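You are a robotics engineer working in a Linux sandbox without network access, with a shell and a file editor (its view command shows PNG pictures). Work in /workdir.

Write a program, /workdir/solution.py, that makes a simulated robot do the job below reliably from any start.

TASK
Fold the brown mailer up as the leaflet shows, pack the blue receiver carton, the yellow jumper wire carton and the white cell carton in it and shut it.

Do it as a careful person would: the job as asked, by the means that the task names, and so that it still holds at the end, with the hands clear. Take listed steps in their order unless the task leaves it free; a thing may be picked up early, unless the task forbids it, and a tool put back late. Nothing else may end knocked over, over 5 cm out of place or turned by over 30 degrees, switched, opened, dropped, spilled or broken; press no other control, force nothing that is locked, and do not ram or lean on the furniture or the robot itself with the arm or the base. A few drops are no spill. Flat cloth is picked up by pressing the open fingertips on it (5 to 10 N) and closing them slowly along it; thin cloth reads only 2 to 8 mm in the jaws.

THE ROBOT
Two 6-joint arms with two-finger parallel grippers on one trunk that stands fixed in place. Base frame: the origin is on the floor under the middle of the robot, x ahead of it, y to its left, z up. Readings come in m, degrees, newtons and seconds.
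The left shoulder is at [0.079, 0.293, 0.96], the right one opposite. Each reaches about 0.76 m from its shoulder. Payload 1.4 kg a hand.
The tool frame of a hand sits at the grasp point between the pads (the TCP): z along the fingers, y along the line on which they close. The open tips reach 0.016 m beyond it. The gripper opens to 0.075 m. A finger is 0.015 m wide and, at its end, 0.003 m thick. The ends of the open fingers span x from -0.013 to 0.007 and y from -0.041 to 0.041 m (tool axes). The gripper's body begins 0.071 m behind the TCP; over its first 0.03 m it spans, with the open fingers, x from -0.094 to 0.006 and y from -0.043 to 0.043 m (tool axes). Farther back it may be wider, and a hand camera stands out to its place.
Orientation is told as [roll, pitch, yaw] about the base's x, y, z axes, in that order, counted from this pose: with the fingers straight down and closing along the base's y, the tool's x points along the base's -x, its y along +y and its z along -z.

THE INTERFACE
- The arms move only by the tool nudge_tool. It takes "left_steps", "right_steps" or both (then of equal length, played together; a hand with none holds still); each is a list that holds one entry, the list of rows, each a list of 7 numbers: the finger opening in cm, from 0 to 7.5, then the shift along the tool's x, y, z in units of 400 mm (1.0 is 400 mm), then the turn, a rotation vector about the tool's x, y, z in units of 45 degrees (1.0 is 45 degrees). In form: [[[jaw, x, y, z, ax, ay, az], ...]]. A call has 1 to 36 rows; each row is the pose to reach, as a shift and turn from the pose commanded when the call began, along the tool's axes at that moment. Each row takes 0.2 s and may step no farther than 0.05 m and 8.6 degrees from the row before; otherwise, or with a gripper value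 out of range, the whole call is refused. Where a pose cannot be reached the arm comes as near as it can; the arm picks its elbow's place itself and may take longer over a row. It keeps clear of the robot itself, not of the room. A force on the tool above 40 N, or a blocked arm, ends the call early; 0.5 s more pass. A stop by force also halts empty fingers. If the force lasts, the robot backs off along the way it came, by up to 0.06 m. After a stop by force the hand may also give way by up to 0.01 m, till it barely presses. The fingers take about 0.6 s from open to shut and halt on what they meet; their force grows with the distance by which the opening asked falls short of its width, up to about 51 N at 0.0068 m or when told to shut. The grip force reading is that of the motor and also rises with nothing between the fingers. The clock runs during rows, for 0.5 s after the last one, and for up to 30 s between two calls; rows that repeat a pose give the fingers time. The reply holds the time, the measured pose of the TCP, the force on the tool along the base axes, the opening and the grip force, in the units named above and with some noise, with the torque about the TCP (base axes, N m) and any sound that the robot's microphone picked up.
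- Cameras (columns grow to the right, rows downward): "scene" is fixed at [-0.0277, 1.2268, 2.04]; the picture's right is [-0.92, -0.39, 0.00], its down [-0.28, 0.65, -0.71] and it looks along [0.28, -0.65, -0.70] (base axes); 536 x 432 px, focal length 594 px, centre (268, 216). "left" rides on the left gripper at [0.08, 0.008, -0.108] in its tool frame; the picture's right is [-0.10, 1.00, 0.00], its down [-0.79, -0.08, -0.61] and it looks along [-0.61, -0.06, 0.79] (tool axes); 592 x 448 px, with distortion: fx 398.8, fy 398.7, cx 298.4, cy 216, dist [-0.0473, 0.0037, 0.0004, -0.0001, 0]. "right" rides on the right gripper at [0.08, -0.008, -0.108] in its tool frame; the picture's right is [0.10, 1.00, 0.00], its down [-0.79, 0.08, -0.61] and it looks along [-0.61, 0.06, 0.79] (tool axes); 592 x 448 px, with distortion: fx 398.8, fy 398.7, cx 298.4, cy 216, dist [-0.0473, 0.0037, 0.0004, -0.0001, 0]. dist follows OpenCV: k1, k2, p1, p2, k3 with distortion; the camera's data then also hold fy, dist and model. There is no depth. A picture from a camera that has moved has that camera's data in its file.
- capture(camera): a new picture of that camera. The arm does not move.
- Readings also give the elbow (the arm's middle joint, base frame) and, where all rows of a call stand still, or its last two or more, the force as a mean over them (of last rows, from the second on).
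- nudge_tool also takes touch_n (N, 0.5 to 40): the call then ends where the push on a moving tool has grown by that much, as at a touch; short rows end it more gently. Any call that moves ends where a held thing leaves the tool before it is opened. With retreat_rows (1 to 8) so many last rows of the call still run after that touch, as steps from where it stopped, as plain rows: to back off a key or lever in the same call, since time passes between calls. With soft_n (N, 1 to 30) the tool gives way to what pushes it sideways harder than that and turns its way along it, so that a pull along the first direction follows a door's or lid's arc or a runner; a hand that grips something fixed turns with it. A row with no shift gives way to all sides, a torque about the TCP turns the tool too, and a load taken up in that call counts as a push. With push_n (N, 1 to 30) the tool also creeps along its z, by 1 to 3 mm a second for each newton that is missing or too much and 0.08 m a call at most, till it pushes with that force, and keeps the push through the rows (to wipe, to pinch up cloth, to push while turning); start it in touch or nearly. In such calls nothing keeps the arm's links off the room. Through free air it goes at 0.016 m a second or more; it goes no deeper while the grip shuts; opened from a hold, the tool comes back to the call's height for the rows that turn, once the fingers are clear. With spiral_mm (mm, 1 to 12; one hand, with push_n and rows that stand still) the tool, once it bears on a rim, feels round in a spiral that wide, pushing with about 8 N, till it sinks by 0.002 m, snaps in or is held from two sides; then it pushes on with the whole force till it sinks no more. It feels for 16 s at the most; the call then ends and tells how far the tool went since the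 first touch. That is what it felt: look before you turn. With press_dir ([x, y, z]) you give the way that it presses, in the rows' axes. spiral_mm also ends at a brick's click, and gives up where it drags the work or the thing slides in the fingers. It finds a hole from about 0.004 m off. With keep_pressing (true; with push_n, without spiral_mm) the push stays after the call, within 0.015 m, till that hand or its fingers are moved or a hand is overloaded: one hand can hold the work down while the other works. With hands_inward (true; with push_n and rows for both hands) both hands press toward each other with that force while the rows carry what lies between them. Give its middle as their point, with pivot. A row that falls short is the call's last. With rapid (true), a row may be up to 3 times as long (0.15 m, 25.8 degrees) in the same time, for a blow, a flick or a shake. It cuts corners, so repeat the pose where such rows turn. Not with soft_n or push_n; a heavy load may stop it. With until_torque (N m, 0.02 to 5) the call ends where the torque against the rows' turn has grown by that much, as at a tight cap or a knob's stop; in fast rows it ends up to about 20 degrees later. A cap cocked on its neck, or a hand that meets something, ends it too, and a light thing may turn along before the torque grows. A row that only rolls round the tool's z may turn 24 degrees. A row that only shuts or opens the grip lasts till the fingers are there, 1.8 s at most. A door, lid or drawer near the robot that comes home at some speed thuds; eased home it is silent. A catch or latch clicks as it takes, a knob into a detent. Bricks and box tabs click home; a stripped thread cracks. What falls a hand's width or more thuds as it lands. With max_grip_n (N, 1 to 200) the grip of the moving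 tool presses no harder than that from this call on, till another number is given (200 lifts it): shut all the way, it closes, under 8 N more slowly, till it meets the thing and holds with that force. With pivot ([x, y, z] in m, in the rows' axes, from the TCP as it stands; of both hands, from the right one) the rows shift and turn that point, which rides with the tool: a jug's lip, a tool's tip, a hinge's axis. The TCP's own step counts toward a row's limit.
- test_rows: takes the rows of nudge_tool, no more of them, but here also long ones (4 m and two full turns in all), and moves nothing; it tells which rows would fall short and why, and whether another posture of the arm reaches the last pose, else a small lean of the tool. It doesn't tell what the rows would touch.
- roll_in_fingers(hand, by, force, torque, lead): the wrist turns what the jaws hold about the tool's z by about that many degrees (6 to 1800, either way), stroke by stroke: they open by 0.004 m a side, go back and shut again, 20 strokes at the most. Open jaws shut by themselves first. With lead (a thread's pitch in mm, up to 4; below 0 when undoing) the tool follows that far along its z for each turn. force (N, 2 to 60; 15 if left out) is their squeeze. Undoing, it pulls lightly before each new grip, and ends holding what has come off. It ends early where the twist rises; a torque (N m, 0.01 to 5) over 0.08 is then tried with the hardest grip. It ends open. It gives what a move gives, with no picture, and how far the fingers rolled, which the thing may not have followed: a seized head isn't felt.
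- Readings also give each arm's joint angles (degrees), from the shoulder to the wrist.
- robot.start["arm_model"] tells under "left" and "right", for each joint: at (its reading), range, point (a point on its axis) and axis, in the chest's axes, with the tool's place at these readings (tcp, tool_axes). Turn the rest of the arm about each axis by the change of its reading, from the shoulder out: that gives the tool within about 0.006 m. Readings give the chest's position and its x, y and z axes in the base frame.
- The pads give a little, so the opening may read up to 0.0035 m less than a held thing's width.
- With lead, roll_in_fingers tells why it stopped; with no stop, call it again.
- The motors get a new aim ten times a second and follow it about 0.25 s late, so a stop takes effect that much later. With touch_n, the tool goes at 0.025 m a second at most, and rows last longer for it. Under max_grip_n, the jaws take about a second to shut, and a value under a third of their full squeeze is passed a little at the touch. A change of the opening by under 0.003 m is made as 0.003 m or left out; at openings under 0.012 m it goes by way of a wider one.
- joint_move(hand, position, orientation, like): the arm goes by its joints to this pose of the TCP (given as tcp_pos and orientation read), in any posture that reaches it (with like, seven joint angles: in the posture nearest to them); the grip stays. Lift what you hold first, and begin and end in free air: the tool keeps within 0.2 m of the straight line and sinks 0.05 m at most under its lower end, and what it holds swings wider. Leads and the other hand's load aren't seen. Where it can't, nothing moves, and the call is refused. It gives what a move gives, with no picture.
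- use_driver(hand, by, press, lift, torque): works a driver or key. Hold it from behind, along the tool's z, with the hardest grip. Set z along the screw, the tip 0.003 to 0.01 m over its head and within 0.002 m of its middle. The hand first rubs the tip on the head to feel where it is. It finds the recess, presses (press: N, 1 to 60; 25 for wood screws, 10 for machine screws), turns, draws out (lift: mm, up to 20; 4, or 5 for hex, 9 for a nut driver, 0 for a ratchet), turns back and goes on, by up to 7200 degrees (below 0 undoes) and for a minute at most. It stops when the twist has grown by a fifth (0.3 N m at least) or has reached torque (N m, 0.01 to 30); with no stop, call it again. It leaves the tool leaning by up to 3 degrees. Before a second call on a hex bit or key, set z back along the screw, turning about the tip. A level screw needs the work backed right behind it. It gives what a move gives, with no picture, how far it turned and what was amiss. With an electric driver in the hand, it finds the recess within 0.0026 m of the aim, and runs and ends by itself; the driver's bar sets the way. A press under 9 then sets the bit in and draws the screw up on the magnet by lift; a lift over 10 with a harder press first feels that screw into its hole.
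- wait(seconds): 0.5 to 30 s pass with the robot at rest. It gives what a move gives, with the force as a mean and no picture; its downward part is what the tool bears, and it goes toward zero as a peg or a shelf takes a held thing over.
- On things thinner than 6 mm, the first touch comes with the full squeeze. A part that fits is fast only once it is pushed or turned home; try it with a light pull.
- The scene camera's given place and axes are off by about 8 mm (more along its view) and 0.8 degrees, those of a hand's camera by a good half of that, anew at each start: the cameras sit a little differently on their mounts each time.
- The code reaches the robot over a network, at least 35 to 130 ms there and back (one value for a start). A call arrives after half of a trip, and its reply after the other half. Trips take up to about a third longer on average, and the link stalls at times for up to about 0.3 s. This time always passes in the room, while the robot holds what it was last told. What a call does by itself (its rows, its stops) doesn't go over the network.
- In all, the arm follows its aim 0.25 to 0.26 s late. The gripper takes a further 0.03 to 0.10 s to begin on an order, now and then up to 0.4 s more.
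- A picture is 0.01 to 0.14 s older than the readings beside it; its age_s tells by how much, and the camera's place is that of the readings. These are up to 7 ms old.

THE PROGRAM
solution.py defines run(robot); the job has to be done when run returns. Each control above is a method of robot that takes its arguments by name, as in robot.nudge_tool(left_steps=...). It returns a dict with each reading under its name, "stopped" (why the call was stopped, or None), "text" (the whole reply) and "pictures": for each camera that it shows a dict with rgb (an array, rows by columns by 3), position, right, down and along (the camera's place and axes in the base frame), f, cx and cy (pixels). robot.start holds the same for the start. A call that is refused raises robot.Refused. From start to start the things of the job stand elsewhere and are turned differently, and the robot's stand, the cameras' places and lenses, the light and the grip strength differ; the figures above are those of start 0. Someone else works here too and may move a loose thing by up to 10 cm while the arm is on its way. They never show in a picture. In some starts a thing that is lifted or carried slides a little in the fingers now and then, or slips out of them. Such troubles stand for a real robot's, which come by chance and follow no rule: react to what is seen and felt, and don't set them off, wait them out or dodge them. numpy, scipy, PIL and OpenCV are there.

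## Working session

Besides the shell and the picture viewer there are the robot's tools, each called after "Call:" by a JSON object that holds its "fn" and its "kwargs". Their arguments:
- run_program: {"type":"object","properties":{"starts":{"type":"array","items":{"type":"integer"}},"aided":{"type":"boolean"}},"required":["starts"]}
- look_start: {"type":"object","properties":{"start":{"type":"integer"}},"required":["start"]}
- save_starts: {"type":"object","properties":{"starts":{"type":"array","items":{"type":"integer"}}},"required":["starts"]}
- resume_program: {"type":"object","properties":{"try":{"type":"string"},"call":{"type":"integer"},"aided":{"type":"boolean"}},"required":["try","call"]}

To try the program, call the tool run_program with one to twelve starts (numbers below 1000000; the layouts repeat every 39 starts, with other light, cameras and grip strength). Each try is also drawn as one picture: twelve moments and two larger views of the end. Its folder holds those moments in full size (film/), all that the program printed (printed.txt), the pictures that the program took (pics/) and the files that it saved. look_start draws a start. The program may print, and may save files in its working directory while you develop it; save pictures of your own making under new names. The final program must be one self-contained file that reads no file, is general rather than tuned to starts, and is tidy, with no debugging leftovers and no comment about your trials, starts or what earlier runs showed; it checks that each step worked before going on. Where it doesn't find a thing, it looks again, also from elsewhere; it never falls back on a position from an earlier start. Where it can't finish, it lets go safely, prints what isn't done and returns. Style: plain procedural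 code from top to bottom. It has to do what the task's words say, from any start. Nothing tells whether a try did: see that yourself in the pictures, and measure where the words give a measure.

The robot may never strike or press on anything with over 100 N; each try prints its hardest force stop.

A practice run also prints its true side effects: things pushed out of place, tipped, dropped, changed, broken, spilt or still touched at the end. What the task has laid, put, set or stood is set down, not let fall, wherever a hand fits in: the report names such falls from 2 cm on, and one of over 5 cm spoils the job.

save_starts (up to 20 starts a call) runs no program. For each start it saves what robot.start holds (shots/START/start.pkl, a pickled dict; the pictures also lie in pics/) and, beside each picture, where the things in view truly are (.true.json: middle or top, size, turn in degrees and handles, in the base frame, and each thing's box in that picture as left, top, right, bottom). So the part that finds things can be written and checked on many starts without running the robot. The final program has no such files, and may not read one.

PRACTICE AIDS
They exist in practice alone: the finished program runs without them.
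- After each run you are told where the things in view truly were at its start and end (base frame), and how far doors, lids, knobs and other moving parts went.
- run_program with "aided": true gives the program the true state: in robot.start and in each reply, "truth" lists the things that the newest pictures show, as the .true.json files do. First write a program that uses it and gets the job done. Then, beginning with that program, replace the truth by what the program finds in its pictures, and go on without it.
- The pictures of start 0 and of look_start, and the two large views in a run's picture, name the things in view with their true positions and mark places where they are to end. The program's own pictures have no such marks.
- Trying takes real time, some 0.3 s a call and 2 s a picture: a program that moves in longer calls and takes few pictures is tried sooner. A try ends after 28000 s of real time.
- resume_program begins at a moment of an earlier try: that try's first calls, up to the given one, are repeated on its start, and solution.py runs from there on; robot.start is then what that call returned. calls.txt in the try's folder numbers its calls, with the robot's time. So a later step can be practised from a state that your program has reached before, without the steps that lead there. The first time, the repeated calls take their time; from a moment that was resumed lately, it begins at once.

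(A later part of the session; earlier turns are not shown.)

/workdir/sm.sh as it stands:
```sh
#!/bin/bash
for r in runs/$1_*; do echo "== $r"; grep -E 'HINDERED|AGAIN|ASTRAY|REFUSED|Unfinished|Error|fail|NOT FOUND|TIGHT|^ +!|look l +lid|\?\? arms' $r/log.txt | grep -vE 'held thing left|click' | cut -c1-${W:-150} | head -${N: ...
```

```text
truly, at the end (base frame, m): brown mailer middle [0.436, 0.151, 0.741], turned -89.0 degrees; brown mailer left wall top middle [0.434, 0.239, 0.805], turned to 89.0 degrees (shut 90.0, open 0.0); brown mailer left outer wall middle [0.434, 0.242, 0.773], turned to 89.6 degrees (shut 90.0, open 0.0); brown mailer left lid wing middle [0.436, 0.23, 0.779], turned to 90.4 degrees (shut 90.0, open 0.0); brown mailer front wall middle [0.382, 0.15, 0.773], turned to 89.4 degrees (shut 90.0, open 0.0); brown mailer tuck flap middle [0.385, 0.15, 0.772], turned to 88.2 degrees (shut 90.0, open 0.0); brown mailer lid middle [0.437, 0.151, 0.802], turned to 91.4 degrees (shut 90.0, open 0.0); wing nut middle [0.13, -0.602, 0.784], turned 180.0 degrees; steel parts dish middle [0.13, -0.62, 0.781], turned 180.0 degrees; brown mailer back wall middle [0.49, 0.152, 0.773], turned to 91.0 degrees (shut 90.0, open 0.0); brown mailer right wall top middle [0.438, 0.063, 0.805], turned to 80.9 degrees (shut 90.0, open 0.0); brown mailer right inner wall middle [0.438, 0.067, 0.775], turned to 98.4 degrees (shut 90.0, open 0.0); brown mailer right outer wall middle [0.438, 0.06, 0.773], turned to 89.6 degrees (shut 90.0, open 0.0); top left desk drawer middle [0.001, -0.406, 0.618], slid to 0.0 (shut 0.0, open 0.33)
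truly, parts that move: brown mailer right lid wing turns from 90 (shut) to 0 (open) degrees: 0 at the start, -0.1 to 151.3 on the way, 90.3 at the end; brown mailer right back ear turns from 90 (shut) to 0 (open) degrees: 0 at the start, -29.6 to 154.9 on the way, 89.5 at the end; brown mailer lid turns from 90 (shut) to 0 (open) degrees: -0 at the start, -4.1 to 91.5 on the way, 91.4 at the end; brown mailer back wall turns from 90 (shut) to 0 (open) degrees: -0 at the start, -0 to 147.4 on the way, 91 at the end; brown mailer tuck flap turns from 90 (shut) to 0 (open) degrees: -0 at the start, -0 to 124.8 on the way, 88.2 at the end; brown mailer left lid wing turns from 90 (shut) to 0 (open) degrees: 0 at the start, -2.9 to 151.7 on the way, 90.4 at the end; brown mailer right outer wall turns from 90 (shut) to 0 (open) degrees: -0 at the start, -0 to 90.4 on the way, 89.6 at the end; brown mailer right wall top turns from 90 (shut) to 0 (open) degrees: 0 at the start, -0.2 to 98.8 on the way, 80.9 at the end

start 462: the program ran to its end; ended at 1712 s after 774 calls; force stops 0; side effects: none; picture: runs/144_start462/film.png
truly, at the start (base frame, m): brown mailer middle [0.386, 0.097, 0.741], turned -27.0 degrees; blue receiver carton middle [0.316, -0.149, 0.748], turned -125.0 degrees; brown mailer inside top [0.388, 0.1, 0.743], turned -27.0 degrees; yellow jumper wire carton middle [0.471, -0.127, 0.748], turned 8.0 degrees; white cell carton middle [0.63, -0.096, 0.749], turned -13.0 degrees; brown mailer front wall middle [0.347, 0.021, 0.741], turned to 0.0 degrees (shut 90.0, open 0.0); brown mailer left outer wall middle [0.277, 0.153, 0.741], turned to -0.0 degrees (shut 90.0, open 0.0); brown mailer right front ear middle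 [0.446, -0.029, 0.741], turned to -0.0 degrees (shut 90.0, open 0.0); brown mailer left wall top middle [0.246, 0.169, 0.741], turned to -0.0 degrees (shut 90.0, open 0.0); brown mailer left front ear middle [0.249, 0.073, 0.741], turned to -0.0 degrees (shut 90.0, open 0.0); brown mailer left back ear middle [0.326, 0.222, 0.741], turned to 0.0 degrees (shut 90.0, open 0.0); brown mailer left inner wall middle [0.216, 0.185, 0.741], turned to -0.0 degrees (shut 90.0, open 0.0); brown mailer back wall middle [0.425, 0.173, 0.741], turned to -0.0 degrees (shut 90.0, open 0.0); brown mailer left lid wing middle [0.373, 0.295, 0.741], turned to 0.0 degrees (shut 90.0, open 0.0); brown mailer right outer wall middle [0.495, 0.04, 0.741], turned to -0.0 degrees (shut 90.0, open 0.0); brown mailer lid middle [0.464, 0.247, 0.741], turned to -0.0 degrees (shut 90.0, open 0.0)
truly, at the end (base frame, m): brown mailer left wall top middle [0.428, 0.24, 0.804], turned to 91.6 degrees (shut 90.0, open 0.0); brown mailer left outer wall middle [0.428, 0.243, 0.773], turned to 89.6 degrees (shut 90.0, open 0.0); brown mailer left lid wing middle [0.43, 0.229, 0.779], turned to 94.9 degrees (shut 90.0, open 0.0); brown mailer front wall middle [0.379, 0.149, 0.773], turned to 89.4 degrees (shut 90.0, open 0.0); brown mailer tuck flap middle [0.382, 0.149, 0.772], turned to 88.2 degrees (shut 90.0, open 0.0); brown mailer lid middle [0.434, 0.152, 0.802], turned to 91.4 degrees (shut 90.0, open 0.0); wing nut middle [0.13, -0.602, 0.784], turned 180.0 degrees; steel parts dish middle [0.13, -0.62, 0.781], turned 180.0 degrees; nut middle [0.15, -0.638, 0.778], turned -170.0 degrees; nut middle [0.11, -0.64, 0.778], turned -140.0 degrees; brown mailer back wall middle [0.487, 0.155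, 0.773], turned to 91.0 degrees (shut 90.0, open 0.0); brown mailer right wall top middle [0.438, 0.064, 0.805], turned to 84.5 degrees (shut 90.0, open 0.0); brown mailer right inner wall middle [0.438, 0.068, 0.774], turned to 95.4 degrees (shut 90.0, open 0.0); brown mailer right outer wall middle [0.438, 0.061, 0.773], turned to 89.6 degrees (shut 90.0, open 0.0); top left desk drawer middle [0.001, -0.406, 0.618], slid to 0.0 (shut 0.0, open 0.33)
truly, parts that move: brown mailer front wall turns from 90 (shut) to 0 (open) degrees: 0 at the start, 0 to 138.3 on the way, 89.4 at the end; brown mailer left outer wall turns from 90 (shut) to 0 (open) degrees: -0 at the start, -0.2 to 90.4 on the way, 89.6 at the end; brown mailer right front ear turns from 90 (shut) to 0 (open) degrees: -0 at the start, -7.1 to 150.2 on the way, 89.5 at the end; brown mailer left wall top turns from 90 (shut) to 0 (open) degrees: -0 at the start, -0 to 99.3 on the way, 91.6 at the end; brown mailer left front ear turns from 90 (shut) to 0 (open) degrees: -0 at the start, -7.1 to 143.7 on the way, 89.5 at the end; brown mailer left back ear turns from 90 (shut) to 0 (open) degrees: 0 at the start, -27.9 to 154.8 on the way, 89.5 at the end; brown mailer left inner wall turns from 90 (shut) to 0 (open) degrees: -0 at the start, -0 to 105.4 on the way, 87.8 at the end; brown mailer back wall turns from 90 (shut) to 0 (open) degrees: -0 at the start, -0 to 147 on the way, 91 at the end

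start 463: the program ran to its end; ended at 1930 s after 876 calls; force stops 0; side effects: none; picture: runs/144_start463/film.png
truly, at the start (base frame, m): brown mailer middle [0.46, 0.268, 0.741], turned -42.0 degrees; blue receiver carton middle [0.493, -0.103, 0.748], turned -109.0 degrees; brown mailer inside top [0.463, 0.271, 0.743], turned -42.0 degrees; yellow jumper wire carton middle [0.509, 0.05, 0.748], turned -167.0 degrees; white cell carton middle [0.297, -0.104, 0.749], turned 77.0 degrees; brown mailer front wall middle [0.403, 0.204, 0.741], turned to 0.0 degrees (shut 90.0, open 0.0); brown mailer left front ear middle [0.321, 0.28, 0.741], turned to -0.0 degrees (shut 90.0, open 0.0); brown mailer left outer wall middle [0.369, 0.35, 0.741], turned to -0.0 degrees (shut 90.0, open 0.0); brown mailer left wall top middle [0.344, 0.373, 0.741], turned to 0.0 degrees (shut 90.0, open 0.0); brown mailer left inner wall middle [0.318, 0.396, 0.741], turned to 0.0 degrees (shut 90.0, open 0.0); brown mailer back wall middle [0.518, 0.331, 0.741], turned to -0.0 degrees (shut 90.0, open 0.0); brown mailer right front ear middle [0.487, 0.131, 0.741], turned to -0.0 degrees (shut 90.0, open 0.0); brown mailer left back ear middle [0.434, 0.405, 0.741], turned to 0.0 degrees (shut 90.0, open 0.0); brown mailer right outer wall middle [0.551, 0.185, 0.741], turned to -0.0 degrees (shut 90.0, open 0.0); brown mailer right wall top middle [0.577, 0.162, 0.741], turned to 0.0 degrees (shut 90.0, open 0.0); brown mailer right back ear middle [0.599, 0.255, 0.741], turned to 0.0 degrees (shut 90.0, open 0.0)
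truly, at the end (base frame, m): brown mailer left wall top middle [0.438, 0.238, 0.805], turned to 90.4 degrees (shut 90.0, open 0.0); brown mailer left outer wall middle [0.438, 0.242, 0.773], turned to 89.6 degrees (shut 90.0, open 0.0); brown mailer left lid wing middle [0.439, 0.23, 0.779], turned to 89.1 degrees (shut 90.0, open 0.0); brown mailer front wall middle [0.385, 0.15, 0.773], turned to 89.4 degrees (shut 90.0, open 0.0); brown mailer tuck flap middle [0.388, 0.15, 0.772], turned to 88.2 degrees (shut 90.0, open 0.0); brown mailer lid middle [0.44, 0.151, 0.802], turned to 91.4 degrees (shut 90.0, open 0.0); steel parts dish middle [0.13, -0.62, 0.781], turned 180.0 degrees; brown mailer back wall middle [0.493, 0.151, 0.773], turned to 91.0 degrees (shut 90.0, open 0.0); brown mailer right wall top middle [0.441, 0.063, 0.805], turned to 81.8 degrees (shut 90.0, open 0.0); brown mailer right inner wall middle [0.44, 0.067, 0.775], turned to 97.5 degrees (shut 90.0, open 0.0); brown mailer right outer wall middle [0.441, 0.06, 0.773], turned to 89.6 degrees (shut 90.0, open 0.0); top left desk drawer middle [0.001, -0.406, 0.618], slid to 0.0 (shut 0.0, open 0.33)
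truly, parts that move: brown mailer front wall turns from 90 (shut) to 0 (open) degrees: 0 at the start, 0 to 136.2 on the way, 89.4 at the end; brown mailer left front ear turns from 90 (shut) to 0 (open) degrees: -0 at the start, -3.1 to 146.4 on the way, 89.5 at the end; brown mailer left outer wall turns from 90 (shut) to 0 (open) degrees: -0 at the start, -0 to 90.4 on the way, 89.6 at the end; brown mailer left wall top turns from 90 (shut) to 0 (open) degrees: 0 at the start, -0.1 to 99.1 on the way, 90.4 at the end; brown mailer left inner wall turns from 90 (shut) to 0 (open) degrees: 0 at the start, 0 to 109.5 on the way, 88.9 at the end; brown mailer back wall turns from 90 (shut) to 0 (open) degrees: -0 at the start, -0 to 146.8 on the way, 91 at the end; brown mailer right front ear turns from 90 (shut) to 0 (open) degrees: -0 at the start, -3.1 to 149.9 on the way, 89.5 at the end; brown mailer left back ear turns from 90 (shut) to 0 (open) degrees: 0 at the start, -27.9 to 151.9 on the way, 89.5 at the end

start 464: the program ran to its end; ended at 1756 s after 812 calls; force stops 1, the hardest at 40 N; side effects: none; picture: runs/144_start464/film.png
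truly, at the start (base frame, m): brown mailer middle [0.348, 0.152, 0.741], turned -116.0 degrees; blue receiver carton middle [0.457, -0.095, 0.748], turned 84.0 degrees; brown mailer inside top [0.352, 0.15, 0.743], turned -116.0 degrees; yellow jumper wire carton middle [0.317, -0.097, 0.748], turned 73.0 degrees; white cell carton middle [0.314, -0.166, 0.749], turned 109.0 degrees; brown mailer right inner wall middle [0.265, -0.021, 0.741], turned to 0.0 degrees (shut 90.0, open 0.0); brown mailer right wall top middle [0.28, 0.01, 0.741], turned to 0.0 degrees (shut 90.0, open 0.0); brown mailer right back ear middle [0.375, 0.015, 0.741], turned to 0.0 degrees (shut 90.0, open 0.0); brown mailer front wall middle [0.272, 0.189, 0.741], turned to 0.0 degrees (shut 90.0, open 0.0); brown mailer right outer wall middle [0.295, 0.041, 0.741], turned to -0.0 degrees (shut 90.0, open 0.0); brown mailer right lid wing middle [0.456, -0.015, 0.741], turned to 0.0 degrees (shut 90.0, open 0.0); brown mailer right front ear middle [0.224, 0.088, 0.741], turned to -0.0 degrees (shut 90.0, open 0.0); brown mailer left front ear middle [0.321, 0.288, 0.741], turned to -0.0 degrees (shut 90.0, open 0.0); brown mailer left outer wall middle [0.402, 0.262, 0.741], turned to -0.0 degrees (shut 90.0, open 0.0); brown mailer back wall middle [0.425, 0.114, 0.741], turned to -0.0 degrees (shut 90.0, open 0.0); brown mailer left wall top middle [0.417, 0.293, 0.741], turned to 0.0 degrees (shut 90.0, open 0.0)
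truly, at the end (base frame, m): brown mailer middle [0.441, 0.152, 0.741], turned -88.0 degrees; brown mailer left wall top middle [0.439, 0.24, 0.804], turned to 90.8 degrees (shut 90.0, open 0.0); brown mailer left outer wall middle [0.439, 0.243, 0.773], turned to 89.6 degrees (shut 90.0, open 0.0); brown mailer left lid wing middle [0.44, 0.232, 0.779], turned to 90.3 degrees (shut 90.0, open 0.0); brown mailer front wall middle [0.387, 0.151, 0.773], turned to 89.4 degrees (shut 90.0, open 0.0); brown mailer tuck flap middle [0.39, 0.151, 0.772], turned to 88.1 degrees (shut 90.0, open 0.0); brown mailer lid middle [0.442, 0.152, 0.802], turned to 91.5 degrees (shut 90.0, open 0.0); brown mailer back wall middle [0.495, 0.154, 0.773], turned to 91.0 degrees (shut 90.0, open 0.0); brown mailer right wall top middle [0.444, 0.065, 0.805], turned to 80.9 degrees (shut 90.0, open 0.0); brown mailer right inner wall middle [0.443, 0.068, 0.775], turned to 98.4 degrees (shut 90.0, open 0.0); brown mailer right outer wall middle [0.444, 0.061, 0.773], turned to 89.6 degrees (shut 90.0, open 0.0)
truly, parts that move: brown mailer right inner wall turns from 90 (shut) to 0 (open) degrees: 0 at the start, 0 to 111.9 on the way, 98.4 at the end; brown mailer right wall top turns from 90 (shut) to 0 (open) degrees: 0 at the start, -0.1 to 98.1 on the way, 80.9 at the end; brown mailer right back ear turns from 90 (shut) to 0 (open) degrees: 0 at the start, -29.3 to 164.6 on the way, 89.9 at the end; brown mailer front wall turns from 90 (shut) to 0 (open) degrees: 0 at the start, 0 to 137.8 on the way, 89.4 at the end; brown mailer right outer wall turns from 90 (shut) to 0 (open) degrees: -0 at the start, -0.1 to 90.4 on the way, 89.6 at the end; brown mailer right lid wing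 turns from 90 (shut) to 0 (open) degrees: 0 at the start, -1 to 156.7 on the way, 93.7 at the end; brown mailer right front ear turns from 90 (shut) to 0 (open) degrees: -0 at the start, -6 to 149 on the way, 89.5 at the end; brown mailer left front ear turns from 90 (shut) to 0 (open) degrees: -0 at the start, -6 to 151.7 on the way, 89.5 at the end

start 465: the program ran to its end; ended at 1690 s after 773 calls; force stops 0; side effects: none; picture: runs/144_start465/film.png
truly, at the start (base frame, m): brown mailer middle [0.432, 0.184, 0.741], turned -17.0 degrees; blue receiver carton middle [0.517, -0.032, 0.748], turned -130.0 degrees; brown mailer inside top [0.433, 0.188, 0.743], turned -17.0 degrees; yellow jumper wire carton middle [0.317, -0.008, 0.748], turned -25.0 degrees; white cell carton middle [0.384, -0.201, 0.749], turned 136.0 degrees; brown mailer left outer wall middle [0.315, 0.221, 0.741], turned to -0.0 degrees (shut 90.0, open 0.0); brown mailer left wall top middle [0.282, 0.231, 0.741], turned to 0.0 degrees (shut 90.0, open 0.0); brown mailer left back ear middle [0.351, 0.298, 0.741], turned to 0.0 degrees (shut 90.0, open 0.0); brown mailer left inner wall middle [0.249, 0.242, 0.741], turned to 0.0 degrees (shut 90.0, open 0.0); brown mailer left front ear middle [0.3, 0.137, 0.741], turned to -0.0 degrees (shut 90.0, open 0.0); brown mailer back wall middle [0.458, 0.266, 0.741], turned to -0.0 degrees (shut 90.0, open 0.0); brown mailer front wall middle [0.406, 0.103, 0.741], turned to 0.0 degrees (shut 90.0, open 0.0); brown mailer left lid wing middle [0.385, 0.377, 0.741], turned to 0.0 degrees (shut 90.0, open 0.0); brown mailer lid middle [0.483, 0.346, 0.741], turned to -0.0 degrees (shut 90.0, open 0.0);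 brown mailer right back ear middle [0.563, 0.231, 0.741], turned to 0.0 degrees (shut 90.0, open 0.0); brown mailer right outer wall middle [0.549, 0.147, 0.741], turned to -0.0 degrees (shut 90.0, open 0.0)
truly, at the end (base frame, m): brown mailer middle [0.434, 0.152, 0.741], turned -88.0 degrees; brown mailer left wall top middle [0.431, 0.24, 0.804], turned to 92.0 degrees (shut 90.0, open 0.0); brown mailer left outer wall middle [0.431, 0.243, 0.773], turned to 89.6 degrees (shut 90.0, open 0.0); brown mailer left lid wing middle [0.433, 0.231, 0.779], turned to 91.5 degrees (shut 90.0, open 0.0); brown mailer front wall middle [0.38, 0.151, 0.773], turned to 89.4 degrees (shut 90.0, open 0.0); brown mailer tuck flap middle [0.383, 0.151, 0.772], turned to 88.2 degrees (shut 90.0, open 0.0); brown mailer lid middle [0.434, 0.153, 0.802], turned to 91.4 degrees (shut 90.0, open 0.0); brown mailer back wall middle [0.487, 0.154, 0.773], turned to 91.0 degrees (shut 90.0, open 0.0); brown mailer right wall top middle [0.437, 0.065, 0.805], turned to 80.9 degrees (shut 90.0, open 0.0); brown mailer right inner wall middle [0.436, 0.069, 0.775], turned to 98.3 degrees (shut 90.0, open 0.0); brown mailer right outer wall middle [0.437, 0.062, 0.773], turned to 89.6 degrees (shut 90.0, open 0.0); steel parts dish middle [0.08, -0.67, 0.781], turned 180.0 degrees
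truly, parts that move: brown mailer left outer wall turns from 90 (shut) to 0 (open) degrees: -0 at the start, -0 to 90.4 on the way, 89.6 at the end; brown mailer left wall top turns from 90 (shut) to 0 (open) degrees: 0 at the start, -0.1 to 99.3 on the way, 92 at the end; brown mailer left back ear turns from 90 (shut) to 0 (open) degrees: 0 at the start, -33 to 152.6 on the way, 89.5 at the end; brown mailer left inner wall turns from 90 (shut) to 0 (open) degrees: 0 at the start, -0.1 to 105.9 on the way, 87.4 at the end; brown mailer left front ear turns from 90 (shut) to 0 (open) degrees: -0 at the start, -4.9 to 151.5 on the way, 89.5 at the end; brown mailer back wall turns from 90 (shut) to 0 (open) degrees: -0 at the start, -0 to 148.2 on the way, 91 at the end; brown mailer front wall turns from 90 (shut) to 0 (open) degrees: 0 at the start, 0 to 137.3 on the way, 89.4 at the end; brown mailer left lid wing turns from 90 (shut) to 0 (open) degrees: 0 at the start, -0.7 to 153.8 on the way, 91.5 at the end

start 466: the program ran to its end; ended at 1785 s after 831 calls; force stops 0; side effects: none; picture: runs/144_start466/film.png
truly, at the start (base frame, m): brown mailer middle [0.538, 0.155, 0.741], turned 36.0 degrees; blue receiver carton middle [0.428, -0.185, 0.748], turned 85.0 degrees; brown mailer inside top [0.536, 0.158, 0.743], turned 36.0 degrees; yellow jumper wire carton middle [0.359, -0.086, 0.748], turned 82.0 degrees; white cell carton middle [0.568, -0.068, 0.749], turned -105.0 degrees; wing nut middle [0.18, -0.652, 0.784], turned -180.0 degrees; brown mailer left lid wing middle [0.355, 0.231, 0.741], turned to 0.0 degrees (shut 90.0, open 0.0); steel parts dish middle [0.18, -0.67, 0.781], turned 180.0 degrees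; brown mailer left back ear middle [0.399, 0.157, 0.741], turned to 0.0 degrees (shut 90.0, open 0.0); brown mailer left inner wall middle [0.384, 0.041, 0.741], turned to 0.0 degrees (shut 90.0, open 0.0); brown mailer left wall top middle [0.411, 0.062, 0.741], turned to 0.0 degrees (shut 90.0, open 0.0); brown mailer left outer wall middle [0.439, 0.082, 0.741], turned to -0.0 degrees (shut 90.0, open 0.0); brown mailer lid middle [0.437, 0.291, 0.741], turned to 0.0 degrees (shut 90.0, open 0.0); brown mailer back wall middle [0.487, 0.224, 0.741], turned to -0.0 degrees (shut 90.0, open 0.0); brown mailer tuck flap middle [0.39, 0.356, 0.741], turned to -0.0 degrees (shut 90.0, open 0.0); brown mailer left front ear middle [0.498, 0.021, 0.741], turned to -0.0 degrees (shut 90.0, open 0.0)
truly, at the end (base frame, m): brown mailer left wall top middle [0.432, 0.242, 0.804], turned to 92.5 degrees (shut 90.0, open 0.0); brown mailer left outer wall middle [0.432, 0.245, 0.773], turned to 89.6 degrees (shut 90.0, open 0.0); brown mailer left lid wing middle [0.434, 0.233, 0.779], turned to 92.3 degrees (shut 90.0, open 0.0); brown mailer front wall middle [0.383, 0.151, 0.773], turned to 89.4 degrees (shut 90.0, open 0.0); brown mailer tuck flap middle [0.386, 0.151, 0.772], turned to 88.2 degrees (shut 90.0, open 0.0); brown mailer lid middle [0.438, 0.154, 0.802], turned to 91.4 degrees (shut 90.0, open 0.0); wing nut middle [0.18, -0.652, 0.784], turned -180.0 degrees; brown mailer back wall middle [0.491, 0.157, 0.773], turned to 91.0 degrees (shut 90.0, open 0.0); steel parts dish middle [0.18, -0.67, 0.781], turned 180.0 degrees; brown mailer right wall top middle [0.442, 0.067, 0.805], turned to 80.8 degrees (shut 90.0, open 0.0); brown mailer right inner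 wall middle [0.442, 0.071, 0.775], turned to 98.4 degrees (shut 90.0, open 0.0); brown mailer right outer wall middle [0.443, 0.063, 0.773], turned to 89.6 degrees (shut 90.0, open 0.0); top left desk drawer middle [0.051, -0.456, 0.618], slid to 0.0 (shut 0.0, open 0.33)
truly, parts that move: brown mailer left lid wing turns from 90 (shut) to 0 (open) degrees: 0 at the start, -0.2 to 154.9 on the way, 92.3 at the end; brown mailer left back ear turns from 90 (shut) to 0 (open) degrees: 0 at the start, -25 to 149.5 on the way, 89.5 at the end; brown mailer left inner wall turns from 90 (shut) to 0 (open) degrees: 0 at the start, 0 to 99.4 on the way, 86.9 at the end; brown mailer left wall top turns from 90 (shut) to 0 (open) degrees: 0 at the start, -0.1 to 99.3 on the way, 92.5 at the end; brown mailer left outer wall turns from 90 (shut) to 0 (open) degrees: -0 at the start, -0 to 90.4 on the way, 89.6 at the end; brown mailer lid turns from 90 (shut) to 0 (open) degrees: 0 at the start, -4.1 to 91.5 on the way, 91.4 at the end; brown mailer back wall turns from 90 (shut) to 0 (open) degrees: -0 at the start, -0 to 145.4 on the way, 91 at the end; brown mailer tuck flap turns from 90 (shut) to 0 (open) degrees: -0 at the start, -0 to 126.5 on the way, 88.2 at the end

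start 467: the program ran to its end; ended at 1681 s after 789 calls; force stops 0; side effects: none; picture: runs/144_start467/film.png
truly, at the start (base frame, m): brown mailer middle [0.36, 0.259, 0.741], turned -134.0 degrees; blue receiver carton middle [0.337, -0.15, 0.748], turned -7.0 degrees; brown mailer inside top [0.363, 0.256, 0.743], turned -134.0 degrees; yellow jumper wire carton middle [0.418, -0.121, 0.748], turned -122.0 degrees; white cell carton middle [0.444, -0.029, 0.749], turned 32.0 degrees; brown mailer front wall middle [0.299, 0.319, 0.741], turned to 0.0 degrees (shut 90.0, open 0.0); brown mailer right outer wall middle [0.274, 0.171, 0.741], turned to -0.0 degrees (shut 90.0, open 0.0); brown mailer right front ear middle [0.222, 0.238, 0.741], turned to -0.0 degrees (shut 90.0, open 0.0); brown mailer back wall middle [0.421, 0.199, 0.741], turned to -0.0 degrees (shut 90.0, open 0.0); brown mailer right wall top middle [0.25, 0.146, 0.741], turned to 0.0 degrees (shut 90.0, open 0.0); brown mailer right back ear middle [0.342, 0.121, 0.741], turned to 0.0 degrees (shut 90.0, open 0.0); brown mailer right inner wall middle [0.226, 0.122, 0.741], turned to 0.0 degrees (shut 90.0, open 0.0); brown mailer left front ear middle [0.377, 0.397, 0.741], turned to -0.0 degrees (shut 90.0, open 0.0); brown mailer left outer wall middle [0.445, 0.347, 0.741], turned to -0.0 degrees (shut 90.0, open 0.0); brown mailer left back ear middle [0.498, 0.28, 0.741], turned to 0.0 degrees (shut 90.0, open 0.0); brown mailer lid middle [0.481, 0.141, 0.741], turned to -0.0 degrees (shut 90.0, open 0.0)
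truly, at the end (base frame, m): brown mailer left wall top middle [0.437, 0.238, 0.805], turned to 80.3 degrees (shut 90.0, open 0.0); brown mailer left outer wall middle [0.437, 0.241, 0.773], turned to 89.6 degrees (shut 90.0, open 0.0); brown mailer left inner wall middle [0.437, 0.234, 0.775], turned to 98.9 degrees (shut 90.0, open 0.0); brown mailer left lid wing middle [0.438, 0.23, 0.779], turned to 89.1 degrees (shut 90.0, open 0.0); brown mailer front wall middle [0.384, 0.149, 0.773], turned to 89.4 degrees (shut 90.0, open 0.0); brown mailer tuck flap middle [0.387, 0.149, 0.772], turned to 88.1 degrees (shut 90.0, open 0.0); brown mailer lid middle [0.439, 0.15, 0.802], turned to 91.5 degrees (shut 90.0, open 0.0); brown mailer back wall middle [0.492, 0.151, 0.773], turned to 91.0 degrees (shut 90.0, open 0.0); brown mailer right wall top middle [0.44, 0.062, 0.805], turned to 80.7 degrees (shut 90.0, open 0.0); brown mailer right lid wing middle [0.442, 0.071, 0.779], turned to 90.3 degrees (shut 90.0, open 0.0); brown mailer right inner wall middle [0.44, 0.066, 0.775], turned to 98.6 degrees (shut 90.0, open 0.0); brown mailer right outer wall middle [0.44, 0.059, 0.773], turned to 89.6 degrees (shut 90.0, open 0.0); top left desk drawer middle [-0.049, -0.406, 0.618], slid to 0.0 (shut 0.0, open 0.33)
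truly, parts that move: brown mailer front wall turns from 90 (shut) to 0 (open) degrees: 0 at the start, 0 to 138.3 on the way, 89.4 at the end; brown mailer right outer wall turns from 90 (shut) to 0 (open) degrees: -0 at the start, -0 to 90.4 on the way, 89.6 at the end; brown mailer right front ear turns from 90 (shut) to 0 (open) degrees: -0 at the start, -6.9 to 146.9 on the way, 89.5 at the end; brown mailer back wall turns from 90 (shut) to 0 (open) degrees: -0 at the start, -0 to 145.9 on the way, 91 at the end; brown mailer right wall top turns from 90 (shut) to 0 (open) degrees: 0 at the start, -0.1 to 98.3 on the way, 80.7 at the end; brown mailer right back ear turns from 90 (shut) to 0 (open) degrees: 0 at the start, -26.5 to 160.4 on the way, 90 at the end; brown mailer right inner wall turns from 90 (shut) to 0 (open) degrees: 0 at the start, 0 to 112.4 on the way, 98.6 at the end; brown mailer left front ear turns from 90 (shut) to 0 (open) degrees: -0 at the start, -6.9 to 153.7 on the way, 89.5 at the end
```

```bash
cd /workdir; N=10 W=170 ./sm.sh 144; for r in runs/144_*; do echo -n "$(basename $r) "; sed -n '/CK wings/,$p' $r/log.txt | grep -E '^hold|^leave' | sed -E 's/ goal.*//' | tr '\n' ' ' | tr -s ' ' | cut -c1-260; echo; done | grep -v '^$'
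```

```text
== runs/144_start404
look l  lid=95/91 tuck=83/88 err [ 1.6 -3.1] 0.0 moved [ 1. -2.]
blue [-2. 52.] 2 0.751 0 est|yellow [ -2. -42.] -180 0.75|white [3. 2.] -178 0.752 0 e|CK parked 915
== runs/144_start429
look l  lid=95/91 tuck=83/88 err [ 1.8 -2.2] -0.2 moved [-0. -1.]
blue [-1. 53.] -175 0.751 0 |yellow [ -1. -47.] 2 0.751 0|white [-2. -1.] -179 0.752 0|CK parked 774
== runs/144_start448
look l  lid=-0/-1 tuck=58/57 err [ 2.  -1.6] 0.1 moved [1. 2.]
AGAIN shut_lid
AGAIN hold_side
look l  lid=-1/-1 tuck=62/61 err [ 2.1 -1.5] 0.1 moved [0. 3.]
AGAIN shut_lid
look l  lid=-1/-1 tuck=63/62 err [ 1.9 -1.2] -0.4 moved [1. 2.]
AGAIN shut_lid
AGAIN hold_side
look l  lid=-1/-1 tuck=65/65 err [ 1.5 -1.1] 0.1 moved [1. 3.]
AGAIN shut_lid
blue [-4. 47.] -174 0.751 0 |yellow [ -4. -48.] 0 0.751 0|white [ 2. -4.] 3 0.752 0 es|CK tuck 809
== runs/144_start453
ASTRAY right [-0.2  0.2 -0.2  2.5  0.7 -1.3]
look l  lid=97/91 tuck=107/88 err [ 2.5 -1.8] -0.3 moved [-3.  3.]
blue [-1. 45.] 5 0.751 0 est|yellow [  2. -48.] 1 0.751 0|white [ 3. -4.] 2 0.752 0 es|CK parked 795
== runs/144_start455
ASTRAY right [ 0.   0.  -0.1  2.5  0.8 -1. ]
look l  lid=95/92 tuck=97/88 err [ 1.3 -2.2] 0.1 moved [0. 1.]
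blue [-3. 44.] 2 0.751 0 est|yellow [  0. -48.] 178 0.751|white [ 1. -3.] 179 0.752 0 |CK parked 876
== runs/144_start458
ASTRAY right [ 0.3  0.1 -0.1  2.6  0.1 -0.9]
look l  lid=96/91 tuck=83/88 err [ 0.9 -1.6] 0.2 moved [-2.  3.]
blue [ 3. 46.] 2 0.751 0 est|yellow [  2. -49.] 3 0.751 0|white [ 2. -6.] -178 0.752 0|CK parked 874
== runs/144_start462
look l  lid=96/91 tuck=97/88 err [ 4.  -3.7] 0.4 moved [-3.  1.]
blue [ 4. 52.] 0 0.751 0 est|yellow [  4. -46.] 1 0.751 0|white [3. 1.] 0 0.752 0 est |CK parked 774
== runs/144_start463
look l  lid=95/91 tuck=83/88 err [ 0.4 -3.4] -0.1 moved [0. 0.]
blue [-1. 47.] 2 0.751 0 est|yellow [ -1. -49.] -179 0.75|white [ 1. -4.] -178 0.752 0|CK parked 876
== runs/144_start464
  ! 91 stopped in row 20 (right hand): the force on the tool passed its limit at 40 N (the readings are from after the stop); the commanded pose is now the measured one s
HINDERED place stopped in row 20 (right hand): the force on the tool passed its limit at 40 N (the readings are from after the stop); the commanded pose is now the measur
look l  lid=96/92 tuck=83/88 err [ 0.8 -2.9] 0.0 moved [-0.  1.]
blue [ 2. 49.] 179 0.751 0 e|yellow [  4. -45.] 179 0.751|white [ 1. -0.] -180 0.752 0|CK parked 812
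== runs/144_start465
look l  lid=95/91 tuck=109/88 err [ 2.4 -1.6] 0.2 moved [-2.  3.]
blue [-1. 45.] 8 0.751 0 est|yellow [  3. -50.] 2 0.751 0|white [ 2. -6.] -177 0.752 0|CK parked 773
== runs/144_start466
AGAIN fold_back_ear
ASTRAY right [-0.1 -0.6  0.   2.5  0.8 -1.1]
look l  lid=97/91 tuck=82/88 err [ 4.3 -3.2] 0.1 moved [-4.  2.]
blue [-3. 46.] 179 0.751 0 e|yellow [  0. -49.] -178 0.75|white [ 0. -4.] 1 0.752 0 es|CK parked 831
== runs/144_start467
look l  lid=96/92 tuck=83/88 err [ 2.3 -0.6] 0.4 moved [1. 2.]
blue [ 1. 39.] 4 0.751 0 est|yellow [  1. -47.] -1 0.751 |white [ 4. -1.] 4 0.752 0 es|CK parked 789
144_start404 hold 0.0903 l at [-36.5 89.2 65.2] leave l at [-37.4 85.8 65.3] hold 0.0903 r at [-37.8 -89.9 64.1] leave r at [-39.2 -87.9 64.3] 
144_start429 hold 0.0903 l at [-35.7 90.5 64.8] leave l at [-35.7 88. 64.7] hold 0.0903 r at [-37.5 -88.2 61.5] leave r at [-39.2 -86.8 61.3] 
144_start448 hold 0.0903 l at [-39.4 90.1 65.3] leave l at [-38.2 86.4 65.6] hold 0.0903 r at [-38.5 -91.4 62. ] leave r at [-38.7 -88.2 62. ] hold 0.0903 r at [-39.2 -92.7 59.9] hold 0.0883 r at [-37.9 -89.6 62.6] leave r at [-37.7 -87. 62.4] hold 0.0903 r at [-39.2 -91.6
144_start453 hold 0.0903 l at [-38.6 89.2 64. ] leave l at [-38.4 87.5 64.1] hold 0.0903 r at [-40.8 -93.6 63.5] leave r at [-42.1 -90.3 63.1] 
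144_start455 hold 0.0903 l at [-38.5 88.6 67. ] leave l at [-40.8 87. 66.8] hold 0.0903 r at [-39.2 -93.2 61.4] leave r at [-39.1 -91. 61.5] 
144_start458 hold 0.0903 l at [-37.2 90.7 65.3] leave l at [-39.1 88.7 65.1] hold 0.0903 r at [-37.6 -93. 64.3] leave r at [-38.2 -89.3 64.6] 
144_start462 hold 0.0903 l at [-38.5 89.5 65.7] leave l at [-39.7 85.9 65.6] hold 0.0903 r at [-39.8 -89.3 63.8] leave r at [-42.6 -84.8 63.5] 
144_start463 hold 0.0903 l at [-37. 90.4 65.9] leave l at [-40.4 86.7 65.6] hold 0.0903 r at [-40.5 -91.1 62. ] leave r at [-40.8 -88.5 61.8] 
144_start464 hold 0.0903 l at [-39.1 90.6 65.8] leave l at [-43.2 86.1 66.2] hold 0.0903 r at [-38.4 -90.6 62.3] leave r at [-39.5 -87.9 61.9] 
144_start465 hold 0.0903 l at [-36.1 89.9 66.3] leave l at [-35.9 87. 66.3] hold 0.0903 r at [-37.5 -91.3 63.5] leave r at [-39.8 -87.3 63.6] 
144_start466 hold 0.0903 l at [-37.3 91. 65.7] leave l at [-34.9 86.9 65.6] hold 0.0903 r at [-40.9 -91. 61.2] leave r at [-45.5 -87.4 61.2] 
144_start467 hold 0.0903 l at [-38.4 91.8 63.8] leave l at [-39.8 90.7 63.8] hold 0.0903 r at [-42.2 -92. 63.8] leave r at [-43.4 -89.3 63.4] 
```

```bash
cd /workdir && cat src/g_lid.py
```

```text
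# ----------------------------------------------------------------- the lid
# Angles of the lid and the tuck are counted from upright, toward the robot.

LID_CREASE = np.array([0.055, 0.0, 0.0647])


def leaning(angle):
    """The directions along a panel and out of its outer face."""
    axes = spin(Y, -angle)
    return axes[:, 2], axes[:, 0]


def hold_side(hand):
    """Presses the shut fingers on the top of a side wall, clear of the lid's way; where they slide off it, it aims anew."""
    def at(up):
        return hand_at(hand, bench, (-0.035, aim, up), 28, -15)

    aim = 0.0903
    for lowest in np.linspace(0.06, 0.056, 5):
        bench = bench_of()
        travel(hand, backed_off(at(0.08), 0.06), 0.0)
        go(hand, at(0.076), rest=1)
        settle(hand)
        go(hand, at(0.067), (at(0.066), push(hand, bench, 1.5, 16)), speed=0.03, rest=2)
        log("hold", aim, where(hand, bench))
        _, out, height = mirror(hand) @ place(np.linalg.inv(bench), true_pose(hand)[:3, 3])
        if height > lowest:
            return
        log("AGAIN hold_side")
        aim += 0.002 * np.sign(aim - out)
        recover()
        look(hand)
    raise Hindered("the fingers slide off the side wall")


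def leave(hand):
    """Takes the fingers off the side wall, or from where they have slid to."""
    log("leave", where(hand, bench_of()))
    if gap(true_pose(hand), arms[hand]["goal"])[0] > 0.02:
        synchronise(hand)
    pose = arms[hand]["goal"]
    go(hand, pose, backed_off(shifted(pose, 0.01 * Z), 0.01), speed=0.05)
    go(hand, backed_off(shifted(pose, 0.01 * Z), 0.07))
    stand_by(hand)


def tuck_grip(bench, angle, out=0.048):
    corner = LID_CREASE + 0.1048 * leaning(-1)[0]
    return bench @ frame(spin(Y, -angle), corner) @ hand_at("right", np.eye(4), (0, out, 0.028), 0, -85, -90)


def crease_tuck(hand):
    """Takes the tuck by its right end and turns it down about its crease."""
    if not stands_at(*HOLDS[hand][1][:2], 0.02, 8):
        held_for(hand)
    free_front()
    look("left")
    hold_side("left")
    stand_by(hand)
    look(hand)
    bench, begin = bench_of(), angle_of("tuck")
    travel(hand, tuck_grip(bench, begin, 0.15), 0.04)
    go(hand, tuck_grip(bench, begin), speed=0.1, rest=1)
    settle(hand)
    pinch(hand, tuck_grip(bench, begin))
    log("tuck pinched", world["reply"][hand + "_grip_width"])
    twist = np.r_[0, 0, 0, -0.2 * bench[:3, 1]]
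    go(hand, *[(tuck_grip(bench, angle), twist) for angle in np.linspace(begin, 95, 13)[1:]], rest=1)
    mark("tuck", hand)
    go(hand, *[tuck_grip(bench, angle) for angle in np.linspace(95, 55, 6)])
    go(hand, tuck_grip(bench, 55), jaw=0.03, rest=2)
    go(hand, tuck_grip(bench, 55, 0.17))
    world["angles"]["tuck"] = 48.0
    stand_by(hand)
    leave("left")


def fold_wing(hand):
    def stage(angle):
        pose, way, jaw = flap_stage(hand, bench, 0.0793, 1, angle, 0.043, 0.12, 52,
                                    np.interp(angle, (0, 50, 130, 160), (-13, -20, -40, -50)))
        return shifted(pose, 0.002 * bench[:3, 0]), way, jaw

    bench = held_for(hand)
    beside(hand)
    top = 159 if angle_of("wing" + SIGN[hand]) < 60 else 168
    fold_flap(hand, stage, [backed_off(stage(-35)[0], 0.07), stage(-35)[0]], top)
    world["angles"]["wing" + SIGN[hand]] = 93.0


def across_lid(bench, point, roll):
    """The left hand with its jaws along the line ahead and its wrist rolled toward the robot."""
    return bench @ frame(spin(Y, -roll), point) @ tool((0, 0, 0), -90, -25) @ frame(origin=(-0.005, 0, 0))


def on_corner(bench, lid, tuck):
    """The near fingertip on the tuck, the far one on the lid; the pose, the force it takes and the opening."""
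    near = LID_CREASE + 0.1048 * leaning(lid)[0] + np.array([0.04, 0.0015]) @ leaning(lid + tuck)
    roll = np.interp(lid, (0, 35, 60), (8, 10, 32))
    jaw = (0.002 + 0.04 * np.sin(np.radians(tuck))) / np.cos(np.radians(lid - roll))
    jaw += np.interp(tuck, (75, 100), (0.012, 0))
    pose = across_lid(bench, near + spin(Y, -roll) @ X * jaw / 2, roll)
    force = -np.interp(tuck, (50, 100), (0.5, 4.3)) * leaning(lid + tuck)[1]
    force -= np.interp(lid, (25, 45), (0, 2.4)) * leaning(lid)[1]
    return pose, bench[:3, :3] @ force, jaw


def on_lid(bench, lid, jaw, roll):
    """The far fingertip on the lid; the pose, the way to push and the opening."""
    far = LID_CREASE + np.array([0.07, 0.0015]) @ leaning(lid)
    return across_lid(bench, far - spin(Y, -roll) @ X * jaw / 2, roll), -bench[:3, :3] @ leaning(lid)[1], jaw


def steer(hand, stages, plane):
    """Follows stages (pose, force, opening), adding the force within a plane that keeps the tips on their way."""
    extra = np.zeros(3)
    for pose, force, jaw in stages:
        go(hand, (pose, force + extra), speed=0.06, jaw=jaw, rest=1)
        lag = (pose - true_pose(hand))[:3, 3]
        trace(hand, np.linalg.norm(extra), np.linalg.norm(lag))
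        levers = jacobian_at(hand, arms[hand]["q"])[:3]
        extra = extra + 0.4 * np.linalg.solve(levers / STIFFNESS @ levers.T + 0.002 * np.eye(3), lag)
        extra -= plane * (extra @ plane)
        extra *= min(1, 2.5 / np.linalg.norm(extra))


def tuck_in(hand, bench):
    """Brings the lid down with one finger while the other bends the tuck in behind the front wall."""
    begin = np.clip(angle_of("lid"), 0, 55) * (angle_of("lid") > 10)
    first = on_corner(bench, begin, 45)[0]
    travel_round(hand, shifted(first, 0.04 * Z + 0.08 * bench[:3, 1]), 0.045)
    go(hand, shifted(first, 0.04 * Z), shifted(first, 0.01 * Z), rest=1)
    settle(hand)
    corners = ((3, 55), (8, 65), (14, 75), (20, 85), (26, 94), (32, 102), (38, 108), (44, 112), (50, 113), (55, 113),
               (59, 113), (63, 112))
    steer(hand, [on_corner(bench, max(lid, begin - tuck / 10), tuck) for lid, tuck in corners], bench[:3, 1])
    mark("l63", hand)
    lids = (66, 0.046, 32), (69, 0.047, 29), (72, 0.054, 22), (75, 0.06, 14), (79, 0.06, 8), (85, 0.06, 0)
    swing(hand, [on_lid(bench, *stage) for stage in lids], 4.5, 9, 0.003)


def shut_lid(hand):
    """Closes the lid and presses it home; one that is nearly shut is only pressed, and harder."""
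    hold_side("right")
    stand_by(hand)
    look(hand)
    bench, force = bench_of(), 13
    shut = on_lid(bench, 90, 0.06, 0)[0]
    if angle_of("lid") < 65:
        tuck_in(hand, bench)
    else:
        travel(hand, shifted(shut, 0.07 * Z), 0.06)
        go(hand, shifted(shut, 0.03 * Z), shifted(shut, 0.005 * Z), speed=0.05)
        force = 20
    go(hand, (shut, -force * Z), rest=2)
    mark("pressed", hand)
    ask("wait", seconds=30)
    let_go(hand)
    world["angles"].update(lid=90.0, tuck=90.0)
    stand_by(hand)
    leave("right")
```

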